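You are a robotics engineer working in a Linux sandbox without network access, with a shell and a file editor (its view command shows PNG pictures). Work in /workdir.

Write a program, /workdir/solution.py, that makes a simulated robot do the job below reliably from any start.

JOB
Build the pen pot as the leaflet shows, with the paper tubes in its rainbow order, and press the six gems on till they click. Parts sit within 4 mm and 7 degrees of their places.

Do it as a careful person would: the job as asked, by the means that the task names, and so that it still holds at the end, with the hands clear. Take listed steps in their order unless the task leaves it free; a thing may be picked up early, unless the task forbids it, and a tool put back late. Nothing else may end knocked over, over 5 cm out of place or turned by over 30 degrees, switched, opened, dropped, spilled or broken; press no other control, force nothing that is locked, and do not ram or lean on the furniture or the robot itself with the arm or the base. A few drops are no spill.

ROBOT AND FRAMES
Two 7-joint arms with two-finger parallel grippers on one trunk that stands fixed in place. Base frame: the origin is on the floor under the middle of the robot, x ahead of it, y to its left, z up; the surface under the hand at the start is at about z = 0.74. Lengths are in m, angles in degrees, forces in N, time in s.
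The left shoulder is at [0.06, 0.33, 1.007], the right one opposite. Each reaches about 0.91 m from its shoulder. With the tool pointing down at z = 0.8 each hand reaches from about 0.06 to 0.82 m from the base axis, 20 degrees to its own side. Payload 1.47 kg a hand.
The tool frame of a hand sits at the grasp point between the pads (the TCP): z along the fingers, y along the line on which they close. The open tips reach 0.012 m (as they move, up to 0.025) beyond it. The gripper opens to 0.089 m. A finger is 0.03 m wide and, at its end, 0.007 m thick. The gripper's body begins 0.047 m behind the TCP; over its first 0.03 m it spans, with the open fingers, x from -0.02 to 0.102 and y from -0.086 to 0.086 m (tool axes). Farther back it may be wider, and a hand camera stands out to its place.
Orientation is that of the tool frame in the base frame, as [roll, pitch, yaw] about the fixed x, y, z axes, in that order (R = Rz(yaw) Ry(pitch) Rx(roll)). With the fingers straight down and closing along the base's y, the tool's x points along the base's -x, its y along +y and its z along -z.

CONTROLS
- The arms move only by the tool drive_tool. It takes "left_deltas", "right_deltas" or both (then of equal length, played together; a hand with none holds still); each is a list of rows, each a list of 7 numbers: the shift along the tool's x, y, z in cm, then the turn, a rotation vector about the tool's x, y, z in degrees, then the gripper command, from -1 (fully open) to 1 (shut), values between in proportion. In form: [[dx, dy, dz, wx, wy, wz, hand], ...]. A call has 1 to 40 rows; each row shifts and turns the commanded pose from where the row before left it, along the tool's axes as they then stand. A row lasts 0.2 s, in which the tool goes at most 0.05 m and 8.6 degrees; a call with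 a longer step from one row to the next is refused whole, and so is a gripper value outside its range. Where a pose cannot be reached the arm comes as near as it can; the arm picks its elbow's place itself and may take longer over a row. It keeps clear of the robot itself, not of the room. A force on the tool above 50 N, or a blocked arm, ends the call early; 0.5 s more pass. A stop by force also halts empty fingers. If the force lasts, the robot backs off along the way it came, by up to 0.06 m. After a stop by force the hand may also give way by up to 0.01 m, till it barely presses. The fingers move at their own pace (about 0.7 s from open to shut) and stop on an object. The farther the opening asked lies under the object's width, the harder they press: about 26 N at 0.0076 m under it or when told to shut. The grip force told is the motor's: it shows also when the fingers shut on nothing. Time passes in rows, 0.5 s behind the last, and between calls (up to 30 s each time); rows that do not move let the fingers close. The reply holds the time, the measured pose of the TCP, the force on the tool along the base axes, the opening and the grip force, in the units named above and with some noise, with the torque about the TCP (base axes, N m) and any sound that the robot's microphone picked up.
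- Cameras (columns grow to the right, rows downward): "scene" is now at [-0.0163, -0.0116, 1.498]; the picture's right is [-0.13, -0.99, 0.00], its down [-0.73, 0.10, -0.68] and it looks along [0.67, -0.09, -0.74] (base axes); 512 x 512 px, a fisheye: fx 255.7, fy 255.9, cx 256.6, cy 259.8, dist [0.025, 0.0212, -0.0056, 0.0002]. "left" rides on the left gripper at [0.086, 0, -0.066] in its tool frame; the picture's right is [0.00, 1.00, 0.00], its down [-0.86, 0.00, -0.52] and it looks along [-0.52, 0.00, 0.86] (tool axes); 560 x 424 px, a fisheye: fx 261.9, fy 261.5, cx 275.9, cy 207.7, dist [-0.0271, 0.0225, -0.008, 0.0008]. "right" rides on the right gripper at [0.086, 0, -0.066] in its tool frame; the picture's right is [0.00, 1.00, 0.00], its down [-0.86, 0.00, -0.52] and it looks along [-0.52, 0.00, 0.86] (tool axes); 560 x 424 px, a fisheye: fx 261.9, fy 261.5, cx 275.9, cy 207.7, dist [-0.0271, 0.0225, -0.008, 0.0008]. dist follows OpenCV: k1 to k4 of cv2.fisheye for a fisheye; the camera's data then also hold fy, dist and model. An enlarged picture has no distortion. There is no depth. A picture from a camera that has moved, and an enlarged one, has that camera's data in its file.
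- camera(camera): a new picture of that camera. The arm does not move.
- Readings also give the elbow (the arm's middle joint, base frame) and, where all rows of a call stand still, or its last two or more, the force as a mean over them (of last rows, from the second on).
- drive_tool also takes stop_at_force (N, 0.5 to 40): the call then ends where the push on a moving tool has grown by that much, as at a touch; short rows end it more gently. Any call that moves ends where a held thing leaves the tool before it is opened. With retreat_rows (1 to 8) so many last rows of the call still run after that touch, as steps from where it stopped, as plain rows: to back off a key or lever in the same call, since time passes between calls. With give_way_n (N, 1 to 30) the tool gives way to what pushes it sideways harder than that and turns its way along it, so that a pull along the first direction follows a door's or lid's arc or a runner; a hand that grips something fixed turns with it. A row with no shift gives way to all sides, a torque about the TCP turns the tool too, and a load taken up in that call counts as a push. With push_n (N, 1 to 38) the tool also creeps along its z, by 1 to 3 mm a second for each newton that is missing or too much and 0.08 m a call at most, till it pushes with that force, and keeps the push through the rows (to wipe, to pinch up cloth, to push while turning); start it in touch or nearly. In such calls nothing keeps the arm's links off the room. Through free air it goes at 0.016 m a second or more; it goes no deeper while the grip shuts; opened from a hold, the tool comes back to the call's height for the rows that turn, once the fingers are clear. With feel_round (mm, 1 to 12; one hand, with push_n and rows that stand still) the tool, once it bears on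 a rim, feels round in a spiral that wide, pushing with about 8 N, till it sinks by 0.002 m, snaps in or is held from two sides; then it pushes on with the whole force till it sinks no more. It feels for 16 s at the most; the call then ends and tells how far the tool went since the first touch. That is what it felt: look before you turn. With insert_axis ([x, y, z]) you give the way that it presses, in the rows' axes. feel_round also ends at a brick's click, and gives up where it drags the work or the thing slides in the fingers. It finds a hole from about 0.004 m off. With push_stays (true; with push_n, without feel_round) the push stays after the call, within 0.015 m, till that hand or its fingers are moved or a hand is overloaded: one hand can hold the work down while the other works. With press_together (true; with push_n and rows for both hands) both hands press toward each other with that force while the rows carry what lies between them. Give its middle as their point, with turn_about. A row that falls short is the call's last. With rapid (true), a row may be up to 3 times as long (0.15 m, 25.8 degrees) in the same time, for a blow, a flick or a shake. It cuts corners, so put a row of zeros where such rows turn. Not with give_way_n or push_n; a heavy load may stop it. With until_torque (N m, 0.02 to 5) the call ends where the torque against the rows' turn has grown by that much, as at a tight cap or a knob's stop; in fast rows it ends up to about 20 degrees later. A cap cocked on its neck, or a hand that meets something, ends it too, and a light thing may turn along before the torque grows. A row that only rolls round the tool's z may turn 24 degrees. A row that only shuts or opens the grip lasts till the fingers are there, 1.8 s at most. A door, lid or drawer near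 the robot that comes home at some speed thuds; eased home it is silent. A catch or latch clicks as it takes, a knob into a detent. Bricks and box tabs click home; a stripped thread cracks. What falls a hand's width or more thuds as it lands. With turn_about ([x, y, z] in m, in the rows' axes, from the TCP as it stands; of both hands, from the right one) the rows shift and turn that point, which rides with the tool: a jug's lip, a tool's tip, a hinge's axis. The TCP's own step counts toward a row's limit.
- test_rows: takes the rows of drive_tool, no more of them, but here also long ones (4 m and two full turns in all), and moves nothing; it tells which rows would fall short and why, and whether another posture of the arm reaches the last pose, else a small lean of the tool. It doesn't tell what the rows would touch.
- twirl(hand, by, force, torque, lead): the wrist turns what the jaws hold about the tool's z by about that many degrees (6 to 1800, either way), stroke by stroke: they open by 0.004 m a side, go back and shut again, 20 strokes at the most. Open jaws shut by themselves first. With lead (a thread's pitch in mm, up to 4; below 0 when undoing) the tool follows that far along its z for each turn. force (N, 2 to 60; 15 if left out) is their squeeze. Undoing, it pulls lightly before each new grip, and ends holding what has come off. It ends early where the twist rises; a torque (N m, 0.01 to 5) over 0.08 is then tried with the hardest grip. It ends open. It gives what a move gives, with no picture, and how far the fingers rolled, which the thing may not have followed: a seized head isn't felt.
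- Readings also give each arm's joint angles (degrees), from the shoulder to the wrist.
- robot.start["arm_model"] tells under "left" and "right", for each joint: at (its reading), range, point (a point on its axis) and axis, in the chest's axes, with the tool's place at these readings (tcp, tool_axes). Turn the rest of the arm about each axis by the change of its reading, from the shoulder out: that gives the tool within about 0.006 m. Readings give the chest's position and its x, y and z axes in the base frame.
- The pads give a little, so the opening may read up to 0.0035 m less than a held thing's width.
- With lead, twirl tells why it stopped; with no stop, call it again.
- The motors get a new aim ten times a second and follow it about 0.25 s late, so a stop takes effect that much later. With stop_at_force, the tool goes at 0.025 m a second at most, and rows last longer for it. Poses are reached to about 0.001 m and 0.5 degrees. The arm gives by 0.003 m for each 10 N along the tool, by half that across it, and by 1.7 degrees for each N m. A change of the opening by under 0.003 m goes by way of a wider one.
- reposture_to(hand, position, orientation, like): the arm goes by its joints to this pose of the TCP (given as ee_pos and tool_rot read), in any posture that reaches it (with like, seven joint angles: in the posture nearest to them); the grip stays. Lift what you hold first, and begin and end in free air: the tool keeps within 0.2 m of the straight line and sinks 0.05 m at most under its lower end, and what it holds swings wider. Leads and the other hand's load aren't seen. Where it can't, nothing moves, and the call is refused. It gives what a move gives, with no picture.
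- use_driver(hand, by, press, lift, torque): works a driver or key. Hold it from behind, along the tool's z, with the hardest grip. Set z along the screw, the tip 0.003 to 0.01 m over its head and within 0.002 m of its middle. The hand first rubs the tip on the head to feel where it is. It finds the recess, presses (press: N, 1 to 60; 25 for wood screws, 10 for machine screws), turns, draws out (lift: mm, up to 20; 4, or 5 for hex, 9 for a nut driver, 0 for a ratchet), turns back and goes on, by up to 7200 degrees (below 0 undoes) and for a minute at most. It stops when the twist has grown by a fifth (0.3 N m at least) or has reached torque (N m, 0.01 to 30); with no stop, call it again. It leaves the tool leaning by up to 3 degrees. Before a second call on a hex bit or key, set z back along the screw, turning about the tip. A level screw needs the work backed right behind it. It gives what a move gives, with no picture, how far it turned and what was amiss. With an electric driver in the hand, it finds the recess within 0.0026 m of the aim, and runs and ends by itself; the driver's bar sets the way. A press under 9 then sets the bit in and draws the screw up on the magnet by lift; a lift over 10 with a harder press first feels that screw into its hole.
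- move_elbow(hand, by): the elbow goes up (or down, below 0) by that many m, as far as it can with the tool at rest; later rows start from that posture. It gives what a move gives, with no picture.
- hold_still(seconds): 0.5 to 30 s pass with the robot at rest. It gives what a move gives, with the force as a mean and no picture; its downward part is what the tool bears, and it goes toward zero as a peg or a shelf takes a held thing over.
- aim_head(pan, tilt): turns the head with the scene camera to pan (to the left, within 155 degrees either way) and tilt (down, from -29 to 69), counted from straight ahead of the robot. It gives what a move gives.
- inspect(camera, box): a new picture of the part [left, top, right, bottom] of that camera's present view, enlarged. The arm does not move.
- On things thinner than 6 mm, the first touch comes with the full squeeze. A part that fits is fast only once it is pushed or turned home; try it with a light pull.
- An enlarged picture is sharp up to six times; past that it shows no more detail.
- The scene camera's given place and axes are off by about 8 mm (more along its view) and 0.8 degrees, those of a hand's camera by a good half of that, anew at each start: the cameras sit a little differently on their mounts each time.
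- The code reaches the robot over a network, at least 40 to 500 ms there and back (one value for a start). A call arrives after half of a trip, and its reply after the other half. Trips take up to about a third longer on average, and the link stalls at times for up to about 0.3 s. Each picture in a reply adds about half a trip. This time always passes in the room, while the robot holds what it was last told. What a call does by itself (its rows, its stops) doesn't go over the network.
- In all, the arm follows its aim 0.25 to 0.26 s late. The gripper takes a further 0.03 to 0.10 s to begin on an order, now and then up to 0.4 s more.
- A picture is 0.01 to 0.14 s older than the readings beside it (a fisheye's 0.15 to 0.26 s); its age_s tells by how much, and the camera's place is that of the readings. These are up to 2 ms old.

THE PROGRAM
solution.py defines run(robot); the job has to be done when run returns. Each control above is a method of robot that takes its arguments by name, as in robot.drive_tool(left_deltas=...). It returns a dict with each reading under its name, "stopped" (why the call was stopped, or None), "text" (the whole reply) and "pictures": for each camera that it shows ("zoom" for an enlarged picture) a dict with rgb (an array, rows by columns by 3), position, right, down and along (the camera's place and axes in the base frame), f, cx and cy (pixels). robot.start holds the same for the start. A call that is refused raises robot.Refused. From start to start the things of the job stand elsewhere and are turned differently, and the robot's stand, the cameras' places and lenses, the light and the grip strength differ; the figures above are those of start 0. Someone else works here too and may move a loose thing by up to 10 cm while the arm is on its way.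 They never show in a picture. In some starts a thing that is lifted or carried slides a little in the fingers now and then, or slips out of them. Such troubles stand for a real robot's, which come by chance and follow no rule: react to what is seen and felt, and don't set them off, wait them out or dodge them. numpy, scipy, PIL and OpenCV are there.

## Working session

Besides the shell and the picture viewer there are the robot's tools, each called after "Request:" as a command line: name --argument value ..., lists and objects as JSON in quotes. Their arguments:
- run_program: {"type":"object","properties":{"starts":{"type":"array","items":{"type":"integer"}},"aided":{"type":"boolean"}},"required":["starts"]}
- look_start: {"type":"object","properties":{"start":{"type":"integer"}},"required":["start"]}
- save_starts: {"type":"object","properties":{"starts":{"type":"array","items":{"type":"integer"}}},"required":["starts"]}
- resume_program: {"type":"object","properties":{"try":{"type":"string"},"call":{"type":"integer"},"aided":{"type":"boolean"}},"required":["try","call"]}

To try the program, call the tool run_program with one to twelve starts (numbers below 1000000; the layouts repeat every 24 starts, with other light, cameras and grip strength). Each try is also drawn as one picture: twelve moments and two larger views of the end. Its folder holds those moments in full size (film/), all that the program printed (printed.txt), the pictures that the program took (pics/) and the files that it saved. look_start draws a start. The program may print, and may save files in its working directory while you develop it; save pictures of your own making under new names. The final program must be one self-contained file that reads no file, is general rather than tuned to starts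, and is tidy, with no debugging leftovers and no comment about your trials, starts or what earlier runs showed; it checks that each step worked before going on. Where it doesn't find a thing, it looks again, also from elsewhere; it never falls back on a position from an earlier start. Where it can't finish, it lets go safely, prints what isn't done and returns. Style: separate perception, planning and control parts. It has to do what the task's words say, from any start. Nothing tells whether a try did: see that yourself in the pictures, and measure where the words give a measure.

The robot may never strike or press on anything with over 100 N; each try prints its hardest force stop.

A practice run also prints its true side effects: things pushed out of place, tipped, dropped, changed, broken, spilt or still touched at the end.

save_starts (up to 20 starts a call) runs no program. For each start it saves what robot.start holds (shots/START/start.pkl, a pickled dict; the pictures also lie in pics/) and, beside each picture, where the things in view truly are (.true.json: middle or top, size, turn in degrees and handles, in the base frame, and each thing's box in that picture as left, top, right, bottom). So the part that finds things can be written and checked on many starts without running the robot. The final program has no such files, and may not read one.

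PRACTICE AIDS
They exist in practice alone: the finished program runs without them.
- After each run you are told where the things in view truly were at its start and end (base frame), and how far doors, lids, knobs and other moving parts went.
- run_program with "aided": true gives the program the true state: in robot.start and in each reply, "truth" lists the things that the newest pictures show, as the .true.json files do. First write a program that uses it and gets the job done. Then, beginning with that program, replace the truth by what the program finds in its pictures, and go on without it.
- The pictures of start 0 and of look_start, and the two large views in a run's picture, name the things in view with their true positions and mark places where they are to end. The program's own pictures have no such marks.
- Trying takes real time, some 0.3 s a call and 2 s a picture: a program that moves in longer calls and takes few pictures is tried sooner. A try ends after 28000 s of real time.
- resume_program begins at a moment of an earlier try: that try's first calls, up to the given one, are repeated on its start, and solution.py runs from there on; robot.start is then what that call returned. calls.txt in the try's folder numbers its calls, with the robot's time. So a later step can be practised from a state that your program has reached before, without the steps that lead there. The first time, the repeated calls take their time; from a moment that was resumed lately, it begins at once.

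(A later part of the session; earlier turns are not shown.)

```bash
cd /workdir && ls && cp -r src src_031 && wc -l src/*.py && cat build.sh && cat fl.sh && ls runs | tail -20
```

```text
b1.py
b2.py
build.sh
c1.py
cal1.py
cal_0.npy
cal_2.npy
cov.py
dev.py
devlib.py
drop.py
e1.py
e2.py
e3.py
e4.py
ed.py
fl.sh
gemviews.pkl
geo.py
hv.py
jt.py
kin.py
lg.sh
lib.py
lib_old.py
mk.sh
mont.py
o1.txt
o2.txt
pics
probe.py
probe_tw.py
probe_w.py
q.py
res.py
runs
shots
showlog.py
solution.py
src
src_020
src_022
src_023
src_025
src_028
src_029
start0
stress_c.py
sv.py
t1.py
t10.py
t11.py
t12.py
t13.py
t14.py
t2.py
t3.py
t4.py
t5.py
t6.py
t7.py
t8.py
t9.py
test_cal.py
test_close.py
test_held.py
test_plan.py
test_survey.py
tl.py
v
w1.py
w2.py
w3.py
w4.py
x1.py
x2.py
x3.py
x4.py
x5.py
x6.py
x7.py
y1.py
y2.py
y3.py
y4.py
y5.py
y6.py
y7.py
y8.py
y9.py
z1.py
z2.py
z3.py
z4.py
z5.py
z6.py
z7.py
z8.py
z9.py
   237 src/a_kit.py
   703 src/b_perception.py
   598 src/c_planning.py
   211 src/d_control.py
   418 src/e_job.py
  2167 total
#!/bin/bash
# build.sh [extra dev files...] -> solution.py ; lib.py is the bare program
cd /workdir; cat src/[a-e]_*.py > lib.py; cat lib.py "$@" > solution.py
#!/bin/bash
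# fl.sh run t0 t1 [pattern] : condensed log between two times
awk -v a=$2 -v b=$3 '/^\[/{t=substr($0,2,6)+0} t>=a&&t<=b' runs/$1/log.txt | grep -E "${4:-.}" | sed 's/\([0-9]\)\. /\1 /g; s/\([0-9]\)\.\]/\1]/g; s/  */ /g; s/ yaw [-0-9.]*//; s/d_foot.*//; s/\[ /[/g; s/ \]/]/g; s/; trying again//; s/\([0-9]\{3\}\)\.[0-9]/\1/g; s/measure_//; s/stopped in row//; s/the force on the tool changed.*/touch/' | cut -c1-170
029_start56
029_start57
029_start58
029_start59
030_start49
030_start52
030_start55
030_start58
031_start72
031_start73
031_start74
031_start75
031_start76
031_start77
031_start78
031_start79
031_start80
031_start81
031_start82
031_start83
```

```bash
cd /workdir && cat src/e_job.py
```

```text
# ======================================================================================================
# The job
# ======================================================================================================

CALIBRATION_VIEWS = ((-70, 15, 0.0), (-45, 40, 0.0), (0, 25, 0.08), (70, 15, 0.06), (0, 5, 0.06))  # twist, lean, drop
NUDGES = np.vstack([np.zeros((2, 3)), ring(1.0, 0, 6)[[0, 3, 1, 4, 2, 5]]])
SEAT_PLAY = {  # how far a seated part may lie from its place: three shifts, three turns
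    TUBE: [0.001, 0.001, 0.001, 1.5, 1.5, 0], LINER: [0.001, 0.001, 0.001, 1, 1, 0],
    COLLAR: [0.002, 0.002, 0.001, 1, 1, 3], GEM: [0.001, 0.001, 0.0005, 1, 1, 0],
}


class Builder:
    def __init__(self, robot):
        self.rig = Rig(robot)
        self.head = Head(self.rig)
        self.arms = {side: Arm(self.rig, side) for side in SHOULDERS}
        self.bench, self.head_error, self.false_bases = None, None, []
        self.step, self.taken = 0, None  # the step in hand, and its part as it lay

    def planner(self, part):
        return Planner(self.bench, part, {side: arm.aim for side, arm in self.arms.items()})

    def use(self, side):
        """This arm, with the other out of its way."""
        for arm in self.arms.values():
            if arm.side != side:
                arm.park(self.bench)
        return self.arms.get(side)

    # ------------------------------------------- Looking ----------------------------------------------

    def overview(self):
        """The head's picture of the table in standard colours, and where it shows the base."""
        self.use(None)
        best = 0.02, None, None
        for pan, tilt in ((0, 52), (20, 47), (-20, 47), (0, 58)):
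            view = self.head.look(pan, tilt)
            for rating, base in find_bases(view, TABLE_HEIGHT + MAT_THICKNESS):
                rating /= 1 + 2 * sum(apart(base, other) < 0.04 for other in self.false_bases)
                best = max(best, (rating, view, base), key=lambda sighting: sighting[0])
            if best[0] > 0.25:
                break
        _, view, base = best
        if not view:
            raise Trouble("the base is nowhere to be seen")
        return view.tinted(white_balance(view, base)), base

    def set_up(self):
        """Find everything with the head; then measure the base, and with it the errors of all cameras."""
        view, base = self.overview()
        leaflet = find_leaflet(view, base) or Leaflet(Pose(base + 0.14 * AHEAD), 0.3)
        self.bench = Bench(Pose(base), leaflet)
        self.bench.notice(view)
        shots = [shot for side in ("left", "right") for shot in self.bead_pictures(self.use(side))]
        mounts, self.bench.base, misfit = calibrate(shots, dict.fromkeys(self.arms, CAMERA_MOUNT), self.bench.base.p)
        if misfit > 0.0004:
            raise Trouble("the pictures of the base do not agree")
        for side, arm in self.arms.items():
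            arm.mount = mounts[side]
            arm.gains = np.median([white_balance(v, self.bench.base.p) for s, v, _ in shots if s == side], axis=0)
        self.head_error = self.bench.base.p - base
        view.camera = view.camera.shifted(self.head_error)
        self.bench.leaflet.foot = leaflet.foot.shifted(self.head_error)
        self.bench.loose = []
        self.bench.notice(view)

    def bead_pictures(self, arm):
        bench, shots, middle = self.bench, [], self.bench.base.p
        for twist, lean, drop in CALIBRATION_VIEWS:
            view = self.look_over(arm, middle, 0.068 if shots else 0.085, twist, lean, drop)
            pixels, centre = find_beads(view, middle)
            if len(pixels) > BEAD_COUNT / 3:
                shots.append((arm.side, view, pixels))
                middle = centre
        if len(shots) < 3:
            self.false_bases.append(bench.base.p)
            raise Trouble(f"the {arm.side} hand's camera does not show the base well")
        return shots

    def survey(self):
        self.use(None)
        view = self.head.look()
        view.camera = view.camera.shifted(self.head_error)
        self.bench.notice(view.tinted(white_balance(view, self.bench.base.p)))

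    def look_over(self, arm, place, radius, *stance):
        """Bring the open hand to where its camera sees the place, and take a picture."""
        arm.travel(self.bench, viewpoint(self.bench, arm.side, arm.mount, place, *stance), WIDE_OPEN)
        return arm.look(place + ring(radius))

    def locate(self, kind, colour):
        """The loose parts of this kind. Where none is known, the head looks again, and then the hands."""
        bench = self.bench
        if not bench.known(kind, colour):
            self.survey()
        places = [bench.base((x, y, 0)) for y in (-0.38, -0.13, 0.13, 0.38) for x in (-0.15, 0.08)[::int(np.sign(y))]]
        for place in places + places:
            if bench.known(kind, colour):
                break
            arm = self.use(nearer_side(place))
            bench.notice(self.look_over(arm, place, 0.16), arm.fingers)
            if place is places[-1]:
                bench.blanks = []
        if not bench.known(kind, colour):
            raise Trouble(f"no {Part(kind, colour, Pose())} is to be found")
        return bench.known(kind, colour)

    def glance(self, part, goals):
        """Look at the part's neighbourhood from above. Returns the part as it is seen from there."""
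        bench, move = self.bench, part.stands and self.planner(part).move_to(goals)
        arm = self.use(move.side if move else nearer_side(part.middle))
        if move:
            arm.travel(bench, cruising(bench, move.pick, move.opening), move.opening)
            view = arm.look(part.pose.p + ring(0.14))
        else:
            view = self.look_over(arm, part.middle, 0.14)
        bench.notice(view, arm.fingers)
        near = [other for other in bench.known(part.kind, part.colour) if apart(other.middle, part.middle) < 0.12]
        return min(near or [part], key=lambda other: apart(other.middle, part.middle))

    def examine(self, part):
        """Measure a part that may lie in any way, from several sides. Returns None where it is not there."""
        bench, arm, views = self.bench, self.use(nearer_side(part.middle)), []
        around = part.middle + ring(0.02 + part.kind.radius + 0.7 * part.kind.height, part.lowest - part.middle[2])
        for tool in vantage_points(bench, arm.side, arm.mount, part):
            arm.travel(bench, tool, WIDE_OPEN)
            view = arm.look(np.vstack([around, part.hull]))
            views.append(bench.singling_out(view.without([bench.leaflet.corners, *arm.fingers]), part))
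        seen = views and measure_fallen(views, part)
        return seen if seen and bench.bears(seen) else None

    # ---------------------------------------- Taking and leaving --------------------------------------

    def choose(self):
        """The step to do next and the easiest part for it. One that crowds the pot goes first, a hemmed-in one last."""
        bench = self.bench
        for step in sorted(bench.steps_due, key=lambda step: not any(map(bench.crowds_pot, bench.known(*STEPS[step])))):
            goals = release_poses(bench, step)
            parts = [part for part in self.locate(*STEPS[step])
                     if all(apart(part.middle, other.middle) > 0.015 for other in bench.hemmed_in)]

            def effort(part):
                move = part.stands and self.planner(part).move_to(goals)
                return not bench.crowds_pot(part), part.score < 0.3, move.cost if move else AWKWARD

            if parts:
                return step, min(parts, key=effort) if len(parts) > 1 else parts[0]
        bench.hemmed_in = []
        return self.choose()

    def approach(self, part, goals):
        """Come over the part until a close look agrees with the plan. Returns the part and the move."""
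        bench, part, examined = self.bench, self.glance(part, goals), False
        for _ in range(6):
            move, seen = (examined or part.stands) and self.planner(part).next_move(goals), None
            if move:
                arm = self.use(move.side)
                arm.travel(bench, hovering(move.pick, move.opening, part), move.opening)
                view = bench.singling_out(arm.look(part.surroundings(0.013)), part)
                if examined and (view.hides(part, 0.5) or overlap(view, part, patch_seen(view, part)) > 0.4):
                    return part, move
                seen = sight(view, part, bench.ground)
                if not seen:  # someone may have moved it
                    before, part, examined = part, self.glance(part, goals), False
                    if apart(before.middle, part.middle) > 0.02:
                        continue
            elif examined:
                bench.hemmed_in.append(part)
                raise Trouble(f"there is no room to take the {part}")
            examined, seen = not seen, seen or self.examine(part)
            bench.revise(part, seen)
            if not seen:
                bench.blanks.append(part)
                raise Trouble(f"the {part} is not where it was seen")
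            before, after, part = squared_up(part), squared_up(seen), seen
            if alike(before, after) and not examined:
                return part, replace(move, pick=following(move.pick, before, after))
        raise Trouble(f"the {part} does not stay put")

    def fetch(self, part, goals):
        """Take the part. Returns the arm and the goals that it can be brought to."""
        part, move = self.approach(part, goals)
        arm = self.arms[move.side]
        self.bench.tried.append(move)
        if arm.reach(move.pick, 0.005, stop_at_force=6) and np.linalg.norm(arm.pose.p - move.pick.p) > 0.002:
            raise Trouble(f"the fingers met something on their way to the {part}")
        arm.grip(0)
        self.bench.revise(part)
        if abs(arm.opening - HOLDS[part.kind].width) > 0.0035 or arm.pose.p[2] > move.pick.p[2] + 0.003:
            arm.grip(move.opening)
            raise Trouble(f"the fingers did not close on the {part} as they should")
        arm.load, self.taken = part.at(gripped(arm.pose, part)), squared_up(part)
        if part.kind is TUBE and part.stands and not self.bench.crowds_pot(part):
            self.bench.pegs.append(Part(STORE_PEG, "", part.pose))
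        return arm, move.goals

    def check_load(self, arm):
        """Measure how the load sits in the fingers."""
        held = arm.held
        view = arm.look(held.surroundings(0.009))
        seen = measure_held(view, held, held.pose(pinched(held.kind, arm.load.pose)))
        if seen.score > 0.45:
            arm.load = seen.at(view.tool.inverse() @ seen.pose)

    def goal_for(self, arm, goals):
        """The handiest of the goals for the load as it is held, or None. Each grip is a little deeper or shallower."""
        judge = Judge(self.bench, arm.load.kind, None)
        ways = [judge.best_goal(arm.side, arm.aim, arm.load.pose.shifted(slack * UP), goals)
                for slack in (0, 0.002)]
        return min(ways, key=lambda way: way[0])[1]

    def carry(self, arm, goals, aside=np.zeros(3)):
        """Bring the load over one of the goals, or this much beside it, and return that goal."""
        for _ in range(3):
            grip, goal = arm.load.pose, self.goal_for(arm, goals)
            if not goal:
                break
            arm.travel(self.bench, cruising(self.bench, goal.shifted(aside) @ grip.inverse(), arm.opening, arm.load))
            self.check_load(arm)
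            if np.abs(arm.load.hull - arm.load.at(grip).hull).max() < 0.003:
                return goal
        raise Trouble(f"the {arm.load} sits badly in the fingers")

    def let_go(self, arm):
        """Open the fingers and lift them off. Returns the part as it was held."""
        part, arm.load = arm.held, None
        arm.grip(HOLDS[part.kind].loose)
        if part.kind is COLLAR:
            self.free_finger(arm, part)
        arm.rise(0.04)
        return part

    def free_finger(self, arm, collar):
        """A finger that is wedged in the collar drags it along as it opens; pushed deeper, it comes free."""
        for _ in range(2):
            seen = measure_at(arm.look(collar.surroundings(0.012)), collar, [0.005, 0.005, 0.001, 2, 2, 3], 0.008)
            if seen.score < 0.45 or apart(seen.top, collar.top) < 0.005:
                return
            start, back = arm.aim, arm.aim.shifted((collar.top - seen.top) * (1, 1, 0))
            arm.follow([back, back.shifted(-0.008 * UP)], 0.002, stop_at_force=15)
            arm.follow([start], 0.004)

    def put_down(self, arm, goal):
        """Lower the load till it, or a fingertip, touches; let go, and note where it has come to rest."""
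        arm.bring(goal.shifted(0.025 * UP))
        arm.bring(goal.shifted(-0.008 * UP), 0.002, stop_at_force=3)
        part = self.let_go(arm)
        if part.pose.tilt > 170 or part.pose.tilt < 45:
            part = part_about(part.kind, part.colour, part.middle, UP, 1.0)
            part = sight(arm.look(part.surroundings(0.025)), part, self.bench.floor) or part
        self.bench.revise(None, part)

    def set_down(self, arm, goals):
        self.put_down(arm, self.carry(arm, goals))

    def empty_hands(self):
        """Put what the hands hold on a free spot or, failing that, back where it was."""
        for arm in self.arms.values():
            for goals in resting_poses(self.bench, self.taken) if arm.load else ():
                with suppress(Trouble):
                    if arm.load:
                        self.set_down(arm, goals)
            if arm.load:
                arm.travel(self.bench, cruising(self.bench, self.bench.tried[-1].pick, arm.opening, arm.load))
                self.put_down(arm, self.bench.tried[-1].pick @ arm.load.pose)

    # ------------------------------------------- Building ---------------------------------------------

    def lower(self, arm, goal, rise, force):
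        """Lower the load from this far over the goal, trying a little to each side while it is held up."""
        for way in NUDGES:
            aim = goal.shifted(0.0015 * way)
            arm.line_up(aim.shifted(rise * UP), 0.004)
            arm.bring(aim.shifted(-0.001 * UP), 0.005, stop_at_force=force)
            if arm.held.pose.p[2] < goal.p[2] + 0.0025:
                return
            arm.rise(goal.p[2] + rise - arm.held.pose.p[2])
            self.check_load(arm)
        raise Trouble(f"the {arm.load} will not go down")

    def verify(self, arm, step):
        """Look whether the part of this step sits where it belongs, and if so count it; a gem must have clicked."""
        expected = self.bench.seated(step)
        if expected.kind is GEM and self.rig.snaps <= len(self.bench.built) - COLLAR_STEP - 1:
            return False
        view = arm.look(expected.surroundings(0.008))
        seen = measure_at(view, expected, SEAT_PLAY[expected.kind], 0.003)
        good = (seen.score > 0.5 and np.linalg.norm(seen.top - expected.top) < 0.004
                and shows_colour(view, seen) and right_way_up(view, seen))
        if good:
            self.bench.built[step] = seen
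        return good

    def leave_in_place(self, arm):
        part = self.let_go(arm)
        if not self.verify(arm, self.step):
            raise Trouble(f"the {part} is not in its place")

    def fit_tube(self, arm, goals):
        """Come in from outside the ring, so as not to land on a neighbour, and go down on the peg."""
        outward = 0.013 * toward(heading(goals[0].p - self.bench.base.p))
        rise = PEG_HEIGHT - BASE_HEIGHT - SLIDE + 0.005
        goal = self.carry(arm, goals, outward)
        arm.ease_to(goal.shifted(outward + rise * UP))
        self.lower(arm, goal, rise, 4)
        self.leave_in_place(arm)

    def fit_liner(self, arm, goals):
        self.lower(arm, self.carry(arm, goals), TUBE.height - SLIDE + 0.006, 6)
        self.leave_in_place(arm)

    def fit_collar(self, arm, goals):
        self.lower(arm, self.carry(arm, goals), RING_HEIGHT - COLLAR_SEAT + 0.005, 8)
        self.leave_in_place(arm)

    def check_collar(self, arm):
        """The collar has some play on the tubes, so it is measured anew for each gem."""
        collar = self.bench.built[COLLAR_STEP]
        view = arm.look(collar.surroundings(0.005))
        seen = fit_outline([view], collar, [0.002, 0.002, 0.0003, 0.3, 0.3, 1.5])
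        if seen.score < 0.35 and not shows_colour(view, collar):
            self.bench.built = {step: part for step, part in self.bench.built.items() if step < COLLAR_STEP}
            raise Trouble("the collar is no longer in its place")
        if seen.score > 0.35:
            collar.pose = seen.pose

    def fit_gem(self, arm, goals):
        """Press the gem on its stud. One that stays on top of the stud tells by that how deep it sits in the hand."""
        snaps = self.rig.snaps
        goal = self.carry(arm, goals, 0.034 * UP)
        for way in NUDGES:
            self.check_collar(arm)
            aim = Pose(self.bench.seated(self.step).pose.p + 0.0012 * way, goal.R)
            arm.ease_to(aim.shifted(0.009 * UP))
            arm.line_up(aim.shifted((STUD_HEIGHT + 0.0015) * UP), 0.003)
            touched = arm.bring(aim.shifted(-0.009 * UP), 0.001, stop_at_force=7)
            if self.rig.snaps == snaps and touched and arm.held.pose.p[2] < aim.p[2] + STUD_HEIGHT / 2:
                arm.bring(aim.shifted(-0.014 * UP), 0.001, stop_at_force=13)
            if self.rig.snaps > snaps:
                self.leave_in_place(arm)
                return
            contact = arm.pose
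            arm.rise(0.03)
            self.check_load(arm)
            gem = arm.load.at(contact @ arm.load.pose)
            if touched and abs(gem.pose.p[2] - aim.p[2] - STUD_HEIGHT) > 0.001:
                gem = on_floor(contact @ arm.mount, gem, aim.p[2] + STUD_HEIGHT)
                arm.load = gem.at(contact.inverse() @ gem.pose)
        raise Trouble("the gem will not click on")

    def gem_in_the_way(self):
        """A gem that the pot, once it stands, would keep the hands from; or None."""
        later = self.bench.before_gems()
        goals = release_poses(later, COLLAR_STEP + 1)
        near = [gem for gem in later.loose if apart(gem.middle, later.base.p) < 0.13]
        return next((gem for gem in near if not Planner(later, gem, PARKING).move_to(goals, 6)), None)

    def go_on(self):
        """Bring one part to its place, or a stage nearer to it."""
        gem = not self.bench.built and len(self.bench.tried) < 5 and self.gem_in_the_way()
        if gem:
            self.set_down(*self.fetch(gem, []))
            return
        self.step, part = self.choose()
        goals = release_poses(self.bench, self.step)
        arm, reachable = self.fetch(part, goals)
        fit = {TUBE: self.fit_tube, LINER: self.fit_liner, COLLAR: self.fit_collar, GEM: self.fit_gem}[part.kind]
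        (fit if reachable is goals else self.set_down)(arm, reachable)

    def recover(self):
        """Empty the hands, see whether the part has come to its place or on the pot, and look at the table afresh."""
        self.empty_hands()
        self.use(None)
        steps = [step for step in self.bench.steps_due if STEPS[step] == STEPS[self.step]]
        if steps:
            expected = self.bench.seated(steps[0])
            arm = self.use(nearer_side(expected.top))
            view = self.look_over(arm, self.bench.base(RING_HEIGHT * UP), 0.1, 0, 10)
            for step in steps:
                self.verify(arm, step)
            self.bench.notice_on_pot(view.without(arm.fingers), expected)
        self.survey()

    @property
    def steps_left(self):
        return self.bench.steps_left if self.bench else range(len(STEPS))

    def build(self):
        """Work through the steps; give up after many goes in a row that build nothing in."""
        goes, troubled = 0, False
        while self.steps_left and goes < 24:
            goes, before = goes + 1, len(self.steps_left)
            try:
                (self.set_up if self.head_error is None else self.recover if troubled else self.go_on)()
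                troubled = False
            except Trouble as trouble:
                print(f"{trouble}; trying again")
                troubled = True
            if len(self.steps_left) < before:
                goes, self.bench.tried = 0, []

    def stand_back(self):
        with suppress(Trouble):
            self.empty_hands()
        with suppress(Trouble):
            self.use(None)


def run(robot):
    builder = Builder(robot)
    builder.build()
    builder.stand_back()
    if builder.steps_left:
        print("Not done: " + ", ".join(str(Part(*STEPS[step], Pose())) for step in builder.steps_left))
    else:
        print("The pen pot is built.")
```

```bash
cd /workdir && cat src/a_kit.py
```

```text
"""Build the pen pot: twelve paper tubes in rainbow order, the liner, the collar and six gems.

The head camera finds the parts, the hand cameras measure them. Every part is looked at before it is
gripped, again in the hand, and once more in its place. Lengths are in m and angles in degrees.

Sections: geometry, the kit, perception, planning, control, the job.
"""
import math
from collections import Counter
from contextlib import suppress
from copy import copy
from dataclasses import dataclass, replace
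from functools import cached_property, lru_cache
from itertools import combinations, product

import cv2
import numpy as np
from scipy.spatial.transform import Rotation

# ======================================================================================================
# Geometry
# ======================================================================================================

AHEAD, LEFT, UP = np.eye(3)


def unit(v):
    return v / (np.linalg.norm(v, axis=-1, keepdims=True) + 1e-12)


def dot(a, b):
    return np.sum(a * b, axis=-1, keepdims=True)


def wrap(angle, period=360):
    return (angle + period / 2) % period - period / 2


def turn(axis, angle):
    return cv2.Rodrigues(np.radians(angle) * np.asarray(axis, float))[0]


def turn_between(R, S):
    """The rotation vector that takes orientation R to S, in R's own axes."""
    return Rotation.from_matrix(R.T @ S).as_rotvec(degrees=True)


def heading(v):
    return np.degrees(np.arctan2(v[..., 1], v[..., 0]))


def toward(angle):
    a = np.radians(angle)
    return np.stack([np.cos(a), np.sin(a), np.zeros_like(a)], -1)


def apart(a, b):
    """Distance as seen from above."""
    return np.linalg.norm((a - b)[..., :2], axis=-1)


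def ring(radius, height=0.0, count=48):
    return radius * toward(np.arange(count) * 360 / count) + height * UP


def angle_between(a, b):
    return math.degrees(math.acos(np.clip(unit(a) @ unit(b), -1, 1)))


def tipped_to(axis):
    """The least rotation that takes the vertical to this axis."""
    return turn(toward(heading(axis) + 90), angle_between(axis, UP))


class Pose:
    """A place and an orientation; called with points, it maps them out of its own frame."""

    def __init__(self, p=(0, 0, 0), R=np.eye(3)):
        self.p, self.R = np.array(p, float), np.array(R, float)

    def __call__(self, points):
        return np.asarray(points, float) @ self.R.T + self.p

    def __matmul__(self, other):
        return Pose(self(other.p), self.R @ other.R)

    def inverse(self):
        return Pose(-self.p @ self.R, self.R.T)

    def shifted(self, by):
        return Pose(self.p + by, self.R)

    def nudged(self, step, axes=np.eye(3), pivot=None):
        """Shifted by step[:3] along the axes and turned by step[3:] about them."""
        pivot = self.p if pivot is None else pivot
        spin = turn(axes @ step[3:], 1)
        return Pose(pivot + spin @ (self.p - pivot) + axes @ step[:3], spin @ self.R)

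    @property
    def axis(self):
        return self.R[:, 2]

    @property
    def tilt(self):
        return angle_between(self.axis, UP)


# ======================================================================================================
# The kit
# ======================================================================================================

@dataclass(frozen=True)
class Kind:
    """A round part. Its frame has the origin in the middle of its foot and z along its axis."""
    name: str
    radius: float
    height: float
    bore: float
    socket: float  # the radius of the hole in its foot
    profile: tuple  # (radius, height) of the circles that bound its outside, from the foot up

    @cached_property
    def hull(self):
        return np.vstack([ring(r, h, 24) for r, h in self.profile])

    @cached_property
    def shell(self):
        """Points all over its wall and top."""
        wall = [(self.radius, h) for h in np.linspace(0, self.height, 2 + int(self.height / 0.012))]
        top = [(r, self.height) for r in np.arange(self.bore, self.radius - 0.004, 0.008)]
        return np.vstack([ring(r, h, 6 + int(r / 0.0015)) for r, h in wall + top])


TUBE = Kind("tube", 0.007, 0.095, 0.00415, 0.00415, ((0.007, 0), (0.007, 0.095)))
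LINER = Kind("liner", 0.0215, 0.094, 0.018, 0.0, ((0.0175, 0), (0.0215, 0.006), (0.0215, 0.094)))
COLLAR = Kind("collar", 0.04375, 0.019, 0.0184, 0.0184, ((0.04375, 0), (0.04375, 0.019)))
GEM = Kind("gem", 0.007, 0.0125, 0.0, 0.0025, ((0.007, 0), (0.007, 0.0056), (0.007, 0.0089), (0.004, 0.0125)))
STORE_PEG = Kind("peg", 0.0035, 0.020, 0.0, 0.0, ((0.0035, 0), (0.0035, 0.020)))
GEM_CUP, GEM_STONE = (np.vstack([ring(*circle, 24) for circle in GEM.profile[part]]) for part in np.s_[:2, 1:])
GEM_SOCKET = np.array([ring(GEM.socket, depth, 12) for depth in (0, 0.004)])

RAINBOW = ("red", "orange", "yellow", "green", "blue", "purple")
FIRST_PEG = -90  # the leaflet starts with red on the right and goes anticlockwise; a stud lines up with it
STEPS = [(TUBE, colour) for colour in RAINBOW * 2] + [(LINER, "brown"), (COLLAR, "black")] + [(GEM, "pink")] * 6
COLLAR_STEP = STEPS.index((COLLAR, "black"))

# Heights are above the mat; dowels hold the base in its place on it.
MAT_THICKNESS, MAT_BOUNDS = 0.008, np.array([(-0.19, -0.40), (0.13, 0.40)])
WALL = -0.62  # the table stands against a wall, this far to the side of the base
BASE_RADIUS, BASE_HEIGHT = 0.050, 0.012
BEAD_CIRCLE, BEAD_HEIGHT, BEAD_COUNT = 0.046, 0.0134, 72
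PEG_CIRCLE, PEG_HEIGHT = 0.0296, 0.036
RING_HEIGHT = BASE_HEIGHT + TUBE.height
COLLAR_SEAT = RING_HEIGHT - 0.011
STUD_CIRCLE, STUD_HEIGHT = 0.0315, 0.0045
STUDS = ring(STUD_CIRCLE, COLLAR.height, 6)
STUD_GLINTS = STUDS + 0.003 * UP
COLLAR_TRIM = np.vstack([STUDS + STUD_HEIGHT * UP, *(ring(0.0447, z, 70) for z in np.linspace(0, COLLAR.height, 5))])
BASE_DISC = np.vstack([ring(BASE_RADIUS + 0.003, z) for z in (0, BASE_HEIGHT)])
UNDER_COLLAR = np.vstack([ring(0.0447, z) for z in np.linspace(0, COLLAR_SEAT + COLLAR.height, 12)])
BASE_SHELL = np.vstack([ring(BASE_RADIUS, BASE_HEIGHT),
                        *(peg + ring(0.0035, PEG_HEIGHT, 6) for peg in ring(PEG_CIRCLE, 0, 12)),
                        *(dowel + ring(0.005, 0.009, 8) for dowel in ring(0.056, 0, 8)[1::2])])
MAT_RIM = np.vstack([np.linspace((x, y, 0), (u, v, 0), 150)
                     for (x, y), (u, v) in combinations(product(*MAT_BOUNDS.T), 2) if x == u or y == v])


@dataclass(eq=False)
class Part:
    kind: Kind
    colour: str
    pose: Pose
    score: float = 0.0  # how well the picture bears it out, 0 to 1

    @property
    def middle(self):
        return self.pose((0, 0, self.kind.height / 2))

    @property
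    def top(self):
        return self.pose((0, 0, self.kind.height))

    @property
    def hull(self):
        return self.pose(self.kind.hull)

    @property
    def lowest(self):
        return self.hull[:, 2].min()

    @property
    def stands(self):
        return self.pose.tilt < 20

    def surroundings(self, margin):
        hull = self.kind.hull
        return self.pose(hull + margin * (unit(hull * (1, 1, 0)) + UP * (2 * hull[:, 2:] / self.kind.height - 1)))

    def at(self, pose):
        return replace(self, pose=pose)

    def end_for_end(self):
        return self.at(self.pose @ Pose(self.kind.height * UP, turn(LEFT, 180)))

    def __str__(self):
        return f"{self.colour} tube" if self.kind is TUBE else self.kind.name


def part_about(kind, colour, middle, axis, score=0.0):
    return Part(kind, colour, Pose(middle - axis * kind.height / 2, tipped_to(axis)), score)


def rest_height(kind, axis):
    """How high the middle of such a part lies over a flat floor, with its axis pointing this way."""
    return -part_about(kind, "", np.zeros(3), axis).lowest


@dataclass
class Leaflet:
    """The leaning board behind the work. Its frame lies on the lower edge of its face, x into it and y along it."""
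    foot: Pose
    half_width: float
    SLOPE, HEIGHT, OVER_TABLE = math.tan(math.radians(29)), 0.28, 0.006

    def clearance(self, points):
        x, y, z = np.moveaxis(self.foot.inverse()(points), -1, 0)
        before = (z * self.SLOPE - x) / math.hypot(1, self.SLOPE)
        return np.max([before, -x, np.abs(y) - self.half_width, z - self.HEIGHT], axis=0)

    @property
    def corners(self):
        return self.foot([(z * self.SLOPE, y * self.half_width, z) for y in (-1, 1) for z in (0.003, self.HEIGHT)])


class Trouble(Exception):
    """A step did not work."""
```

```bash
cd /workdir && sed -n 1,360p src/b_perception.py
```

```text
# ======================================================================================================
# Perception
# ======================================================================================================

MAT_RGB = np.array([178.0, 150.0, 108.0])  # pictures are balanced so that the mat has this colour
HUES = {  # hue, its half range, least and most saturation
    "red": (0, 14, 0.50, 2), "orange": (22, 7, 0.58, 2), "yellow": (49, 9, 0.55, 2),
    "green": (120, 50, 0.30, 2), "blue": (218, 25, 0.22, 2), "purple": (278, 28, 0.25, 2),
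    "pink": (328, 18, 0.40, 2), "brown": (30, 8, 0.51, 2), "cream": (42, 25, 0.09, 0.28),
}
LYING = toward(np.arange(0, 180, 5.0))
ALL_WAYS = np.vstack([ring(math.sin(a), math.cos(a), 1 + round(28 * math.sin(a))) for a in np.linspace(0, math.pi, 15)])


def ramp(x, middle, width):
    return np.clip((x - middle) / width + 0.5, 0, 1)


def blurred(image, sigma):
    return cv2.GaussianBlur(image, (0, 0), sigma)


def sample(image, pixels, outside=0.0):
    """The image's values at an array of sub-pixel places."""
    flat = pixels.reshape(-1, 2).astype(np.float32)
    block = np.vstack([flat, np.zeros((-len(flat) % 1024, 2), np.float32)]).reshape(-1, 1024, 2)
    values = cv2.remap(image, block, None, cv2.INTER_LINEAR, borderValue=(outside,) * 4)
    return values.reshape(-1, *image.shape[2:])[:len(flat)].reshape(pixels.shape[:-1] + image.shape[2:])


def covers(polygon, pixel):
    return cv2.pointPolygonTest(polygon, tuple(pixel), False) >= 0


class View:
    """An undistorted picture and the pose of the camera that took it."""

    def __init__(self, rgb, camera, focal, centre, tool=None):
        self.rgb, self.camera, self.focal, self.centre = rgb, camera, focal, np.array(centre, float)
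        self.tool, self._shares = tool, {}

    def project(self, points):
        local = (np.asarray(points) - self.camera.p) @ self.camera.R
        return self.centre + self.focal * local[..., :2] / np.maximum(local[..., 2:], 1e-3)

    def on_level(self, pixels, z):
        flat = (np.asarray(pixels) - self.centre) / self.focal
        rays = np.concatenate([flat, np.ones_like(flat[..., :1])], -1) @ self.camera.R.T
        return self.camera.p + rays * (z - self.camera.p[2]) / np.minimum(rays[..., 2:], -1e-3)

    def scale(self, point):
        """Pixels a metre at this point."""
        return self.focal / max((point - self.camera.p) @ self.camera.axis, 1e-3)

    def shows(self, pixels):
        return np.all((pixels >= 0) & (pixels <= np.array(self.rgb.shape[1::-1]) - 1), axis=-1)

    def tinted(self, gains):
        return View(self.rgb * np.float32(gains), self.camera, self.focal, self.centre, self.tool)

    def silhouette(self, points):
        return cv2.convexHull(np.round(self.project(points)).clip(-30000, 30000).astype(np.int32))

    @cached_property
    def bare(self):
        """1 where the picture counts, 0 where it is screened off."""
        return np.ones(self.rgb.shape[:2], np.uint8)

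    def mask(self, points):
        return cv2.fillConvexPoly(np.zeros_like(self.bare), self.silhouette(points), 1) & self.bare

    def without(self, screens=(), parts=()):
        """The view without what lies behind the screens (sets of points), and without the pixels of the parts."""
        view = copy(self)
        for patch in (*map(self.mask, screens), *(patch_seen(self, part, 0.0015) for part in parts)):
            view.bare = view.bare & (1 - patch)
        return view

    def hides(self, part, share):
        """Whether more than this share of the part is screened off."""
        return sample(self.bare, self.project(part.hull)).mean() < 1 - share

    def has_in_sight(self, part, others):
        """Whether the part lies in the picture, with neither a screen nor one of the others before it."""
        distance = np.linalg.norm(part.top - self.camera.p)
        nearer = [other.hull for other in others
                  if other is not part and np.linalg.norm(other.top - self.camera.p) < distance]
        return self.shows(self.project(part.surroundings(0.006))).all() and not self.without(nearer).hides(part, 0.2)

    @cached_property
    def hsv(self):
        return cv2.split(cv2.cvtColor(blurred(self.rgb, 0.8), cv2.COLOR_RGB2HSV))

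    @cached_property
    def redness(self):
        return np.log((self.rgb[..., 0] + 12) / (self.rgb[..., 1] + 12))

    @cached_property
    def tones(self):
        """The picture scaled so that a clear edge is a step of 1, and a fourth layer that sets off pink."""
        return blurred(np.dstack([np.sqrt(self.rgb) / 1.5, 5 * self.redness.clip(0.05, 0.6)]), 1.0)

    def share(self, colour):
        """How far each pixel has this colour, 0 to 1."""
        if colour not in self._shares:
            hue, saturation, value = self.hsv
            if colour == "black":
                share = ramp(-value, -85, 30) * ramp(-saturation * value, -22, 10)
            else:
                middle, spread, least, most = HUES[colour]
                if colour in ("red", "orange"):  # shade makes orange deeper and redder, the mat's sheen makes red paler
                    hue = hue + 25 * (saturation - 0.75)
                share = (ramp(-np.abs(wrap(hue - middle)), -spread, spread / 2) * ramp(saturation, least, 0.08)
                         * ramp(-saturation, -most, 0.08) * ramp(saturation * value, 12, 8))
            self._shares[colour] = share.astype(np.float32)
        return self._shares[colour] * self.bare

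    def spots(self, colour, spacing):
        """Pixels of this colour, on a grid."""
        step = max(1, int(spacing))
        return np.argwhere(self.share(colour)[::step, ::step] > 0.4)[:, ::-1] * float(step)


def fisheye_pixels(lens, camera, points):
    """Where the points lie in the plain picture of a camera with this lens."""
    local = camera.inverse()(points)
    off_axis = np.hypot(local[:, 0], local[:, 1]) + 1e-9
    angle = np.arctan2(off_axis, local[:, 2])
    radius = angle * np.polyval([*lens["dist"][::-1], 1], angle ** 2)
    return local[:, :2] * (radius / off_axis)[:, None] * (lens["f"], lens["fy"]) + (lens["cx"], lens["cy"])


def stitch(views, corners, focal):
    """One picture from several enlargements of the same camera, just wide enough for the corners."""
    pixels = View(None, views[0].camera, focal, (0, 0)).project(corners)
    centre, size = -pixels.min(0), np.ptp(pixels, axis=0).astype(int)
    whole = np.zeros((size[1], size[0], 3), np.float32)
    for view in sorted(views, key=lambda v: v.focal):
        k = focal / view.focal
        warp = np.column_stack([k * np.eye(2), centre - k * view.centre])
        cv2.warpAffine(view.rgb, warp, tuple(map(int, size)), whole, borderMode=cv2.BORDER_TRANSPARENT)
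    return View(whole, views[0].camera, focal, centre)


def white_balance(view, base):
    """Gains that give the mat round the base its standard colour."""
    pixels = view.project(base + np.vstack([ring(r, 0, 90) for r in (0.065, 0.075, 0.085)]))
    colours = sample(view.rgb, pixels[view.shows(pixels)])
    brightness = colours.sum(axis=1)
    return (MAT_RGB / np.median(colours[brightness >= np.median(brightness)], axis=0)).astype(np.float32)


# ---------------------------------------------- Finding -----------------------------------------------

def best_of(scores, places, least, spacing, count=8):
    """Indices of the highest scores that keep their distance from each other."""
    chosen, scores = [], scores.copy()
    while len(chosen) < count and len(scores) and scores.max() > least:
        chosen.append(int(scores.argmax()))
        scores[apart(places, places[chosen[-1]]) < spacing] = -1
    return chosen


def find_discs(view, level, inside, outside):
    """Places on a level where the picture is black at the offsets inside and not at those outside.

    Returns (score, place), the best first.
    """
    black = view.share("black")
    scale = view.scale(view.on_level(np.array(black.shape[::-1]) / 2, level))
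    spots = view.spots("black", 0.008 * scale)
    cells = np.round(view.on_level(spots, level)[:, None, :2] / 0.008 + ring(4, 0, 8)[:, :2]).reshape(-1, 2)
    cells = np.unique(cells[np.abs(cells).max(axis=1) < 150], axis=0)
    if not len(cells):
        return []

    def contrast(places):
        return (sample(black, view.project(places[:, None] + inside)).mean(axis=1)
                - sample(black, view.project(places[:, None] + outside), 0.5).mean(axis=1))

    places = np.column_stack([cells * 0.008, np.full(len(cells), level)])
    fine = np.mgrid[-6:7, -6:7, :1].reshape(3, -1).T * 0.001
    found = []
    for i in best_of(contrast(places), places, 0.1, 0.04):
        scores = contrast(places[i] + fine)
        found.append((float(scores.max()), places[i] + fine[scores >= scores.max() - 0.02].mean(axis=0)))
    return sorted(found, key=lambda f: -f[0])


def find_bases(view, mat):
    """Places at mat level, each rated from 0 to 1, that look like the base: a black disc with pale pegs and beads."""
    inside = np.vstack([ring(0.041, 0, 24), ring(0.006, 0, 6), ring(0.0485, 0, 24)])
    pegs = ring(PEG_CIRCLE, PEG_HEIGHT - BASE_HEIGHT - 0.006, 60)
    for score, place in find_discs(view, mat + BASE_HEIGHT, inside, ring(0.059, -0.004, 32)):
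        pale = 1 - sample(view.share("black"), view.project(place + pegs), 1.0).mean()
        beads, middle = find_beads(view, place - BASE_HEIGHT * UP)
        yield score * min(pale / 0.5, 1) * len(beads) / BEAD_COUNT, middle


def find_collars(view, mat):
    inside = np.vstack([ring(0.023, 0, 16), ring(0.031, 0, 20), ring(0.040, 0, 32)])
    outside = np.vstack([ring(0.054, -0.009, 32), ring(0.008, -0.004, 8), ring(0.003, -0.004, 3)])
    level = [Part(COLLAR, "black", Pose(place - COLLAR.height * UP), score)
             for score, place in find_discs(view, mat + COLLAR.height, inside, outside) if score > 0.4]
    return level + [replace(part, score=0.3 * part.score) for part in find_patches(view, COLLAR, "black", mat, 0.2)]


def rod_contrast(view, kind, colour, middles, axis):
    """How much better the colour fills the outline of each cylinder than the band round it."""
    sight = unit(middles - view.camera.p)
    side = unit(np.cross(axis, sight))
    along = np.cross(sight, side)
    bulge = np.cross(axis, side)
    bulge *= np.sign(dot(bulge, along))
    half, r, gap = axis * kind.height / 2, kind.radius, 0.003
    inside = [half * s + side * r * t for s in np.linspace(-1, 1, 7) for t in (-0.5, 0, 0.5)]
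    inside += [(half + bulge * r * 0.6) * s for s in (-1, -1, 1, 1)]
    flanks = [half * s + side * (r + gap) * t for s in np.linspace(-0.9, 0.9, 5) for t in (-1, 1)]
    ends = [(half + bulge * r + along * gap * t) * s for s in (-1, 1) for t in (0.7, 2)]

    def mean(offsets):
        return sample(view.share(colour), view.project(middles + np.array(offsets))).mean(axis=0)

    return mean(inside) - 0.7 * mean(flanks) - 0.3 * mean(ends)


def top_contrast(view, kind, colour, tops):
    """How much better the colour fills the top of each standing cylinder than the band beyond it."""
    face = ring((kind.radius + kind.bore) / 2, 0, 8)[:, None]
    beyond = (kind.radius + 0.003) * toward(heading(tops - view.camera.p) + np.linspace(-90, 90, 5)[:, None])
    inside, outside = (sample(view.share(colour), view.project(tops + offsets)) for offsets in (face, beyond))
    return inside.mean(axis=0) - outside.mean(axis=0)


def rod_spots(view, kind, colour, mat):
    scale = view.scale(view.on_level(np.array(view.rgb.shape[1::-1]) / 2, mat + kind.height / 2))
    return view.spots(colour, max(0.002, kind.radius / 6) * scale)


def find_standing(view, kind, colour, mat):
    """Upright tubes or liners. Their sides mirror the mat when seen from above, so the tops count double."""
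    tops = view.on_level(rod_spots(view, kind, colour, mat), mat + kind.height)
    if not len(tops):
        return []
    middles = tops - kind.height / 2 * UP
    scores = (top_contrast(view, kind, colour, tops) + rod_contrast(view, kind, colour, middles, UP)) / 2
    return [part_about(kind, colour, middles[i], UP, float(scores[i]))
            for i in best_of(scores, middles, 0.35, 2 * kind.radius)]


def find_lying(view, kind, colour, mat):
    """Tubes or liners that lie on their sides."""
    places = view.on_level(rod_spots(view, kind, colour, mat), mat + kind.radius)
    rods = []
    for axis in LYING if len(places) else ():
        spine = places + np.multiply.outer(np.linspace(-0.45, 0.45, 5), axis * kind.height)[:, None]
        middles = places[sample(view.share(colour), view.project(spine)).mean(axis=0) > 0.5]
        if len(middles):
            scores = rod_contrast(view, kind, colour, middles, axis)
            rods += [(scores[i], middles[i], axis) for i in best_of(scores, middles, 0.35, 2 * kind.radius, 4)]
    if not rods:
        return []
    scores, middles, axes = map(np.array, zip(*rods))
    return [part_about(kind, colour, middles[i], axes[i], float(scores[i]))
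            for i in best_of(scores, middles, 0.35, 2 * kind.radius)]


def find_patches(view, kind, colour, mat, least):
    """Patches of the colour, taken for standing parts and rated by how near their size is to such a part's."""
    _, _, stats, centres = cv2.connectedComponentsWithStats((view.share(colour) > 0.5).astype(np.uint8))
    parts, height = [], 0.64 * kind.height
    for area, centre in zip(stats[1:, cv2.CC_STAT_AREA], centres[1:]):
        place = view.on_level(centre, mat + height)
        size = area / (2.7 * (kind.radius * view.scale(place)) ** 2)
        if least < size < 4:
            parts.append(Part(kind, colour, Pose(place - height * UP), min(size, 1.0)))
    return sorted(parts, key=lambda part: -part.score)


def explained(view, part, others, margin=0.0):
    """Whether the patch of the picture that shows the part may belong to one of the others."""
    outlines = [view.silhouette(other.surroundings(margin)) for other in others]
    spine = view.project(np.linspace(part.pose.p, part.top, 9))
    return np.mean([any(covers(polygon, pixel) for polygon in outlines) for pixel in spine]) > 0.4


def distinct(view, parts):
    """The parts, best first, without those that only explain the same patch of the picture again."""
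    kept = []
    for part in sorted(parts, key=lambda p: -p.score):
        if not explained(view, part, kept):
            kept.append(part)
    return kept


def find_parts(view, kind, colour, mat):
    """Likely places of such parts, the best first; good to a few millimetres."""
    if kind is GEM:
        return find_patches(view, kind, colour, mat, 0.04)
    if kind is COLLAR:
        return find_collars(view, mat)
    lying = [replace(rod, score=rod.score - 0.2) for rod in find_lying(view, kind, colour, mat)]
    return distinct(view, find_standing(view, kind, colour, mat) + lying)


def find_leaflet(view, base):
    """The leaflet, from the lower edge of the cream patch behind the base; None if not seen."""
    cell, origin = 0.002, base + (Leaflet.OVER_TABLE - MAT_THICKNESS) * UP
    grid = origin + np.moveaxis(np.mgrid[0.08:0.45:cell, -0.5:0.5:cell, :1], 0, -1)[:, :, 0]
    cream = (blurred(sample(view.share("cream"), view.project(grid)), 1) > 0.5).astype(np.uint8)
    cream = cv2.morphologyEx(cream, cv2.MORPH_OPEN, np.ones((5, 5), np.uint8))
    count, labels, stats, _ = cv2.connectedComponentsWithStats(cream)
    large = [i for i in range(1, count) if stats[i, cv2.CC_STAT_AREA] * cell ** 2 > 0.004]
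    if not large:
        return None
    hull = cv2.approxPolyDP(cv2.convexHull(cv2.findNonZero(np.isin(labels, large).astype(np.uint8))), 3, True)
    corners = grid[hull[:, 0, 1], hull[:, 0, 0]]
    edges = [(a, b) for a, b in zip(corners, np.roll(corners, 1, axis=0))
             if 0.3 < abs(a[1] - b[1]) < 0.6 and abs(a[0] - b[0]) < 0.5 * abs(a[1] - b[1])]
    if not edges:
        return None
    a, b = min(edges, key=lambda edge: edge[0][0] + edge[1][0])
    return Leaflet(Pose((a + b) / 2, turn(UP, wrap(heading(a - b) - 90, 180))), apart(a, b) / 2 + 0.015)


# --------------------------------------------- Measuring ----------------------------------------------

def robust_fit(misfit, x, trust=1.0, rounds=4):
    """Least squares that lets outliers go; misfits and unknowns both come in units of their spread."""
    for _ in range(rounds):
        errors = misfit(x)
        slopes = np.column_stack([(misfit(x + step) - errors) / 1e-4 for step in 1e-4 * np.eye(len(x))])
        step = np.zeros(len(x))
        for _ in range(5):
            weighted = slopes.T * trust / (1 + (errors + slopes @ step) ** 2)
            step = -np.linalg.solve(weighted @ slopes + np.eye(len(x)), weighted @ errors + x)
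        x = x + step
    return x


def glints(view, size, point):
    """Pixels of the pale grey dots, of about this size, that lie on black: beads and studs."""
    sigma = 0.28 * size * view.scale(point)
    grey = np.minimum(view.rgb.min(axis=2), 130)
    peak = blurred(grey, sigma) - blurred(grey, 2.8 * sigma)
    window = np.ones((2 * int(1.5 * sigma) + 1,) * 2, np.uint8)
    _, saturation, _ = view.hsv
    rows, columns = np.nonzero((peak == cv2.dilate(peak, window)) & (peak > 5) & (saturation < 0.3)
                               & (blurred(view.share("black"), 4 * sigma) > 0.3))
    pixels = np.column_stack([columns, rows]).astype(float)
    if len(pixels):
        for step in np.eye(2):
            before, here, after = (sample(peak, pixels + k * step) for k in (-1, 0, 1))
            pixels += np.outer(np.clip(0.5 * (before - after) / (before - 2 * here + after - 1e-9), -1, 1), step)
    return pixels


def find_beads(view, near):
    """Pixels of the beads round the base's rim, and the middle of their circle."""
```

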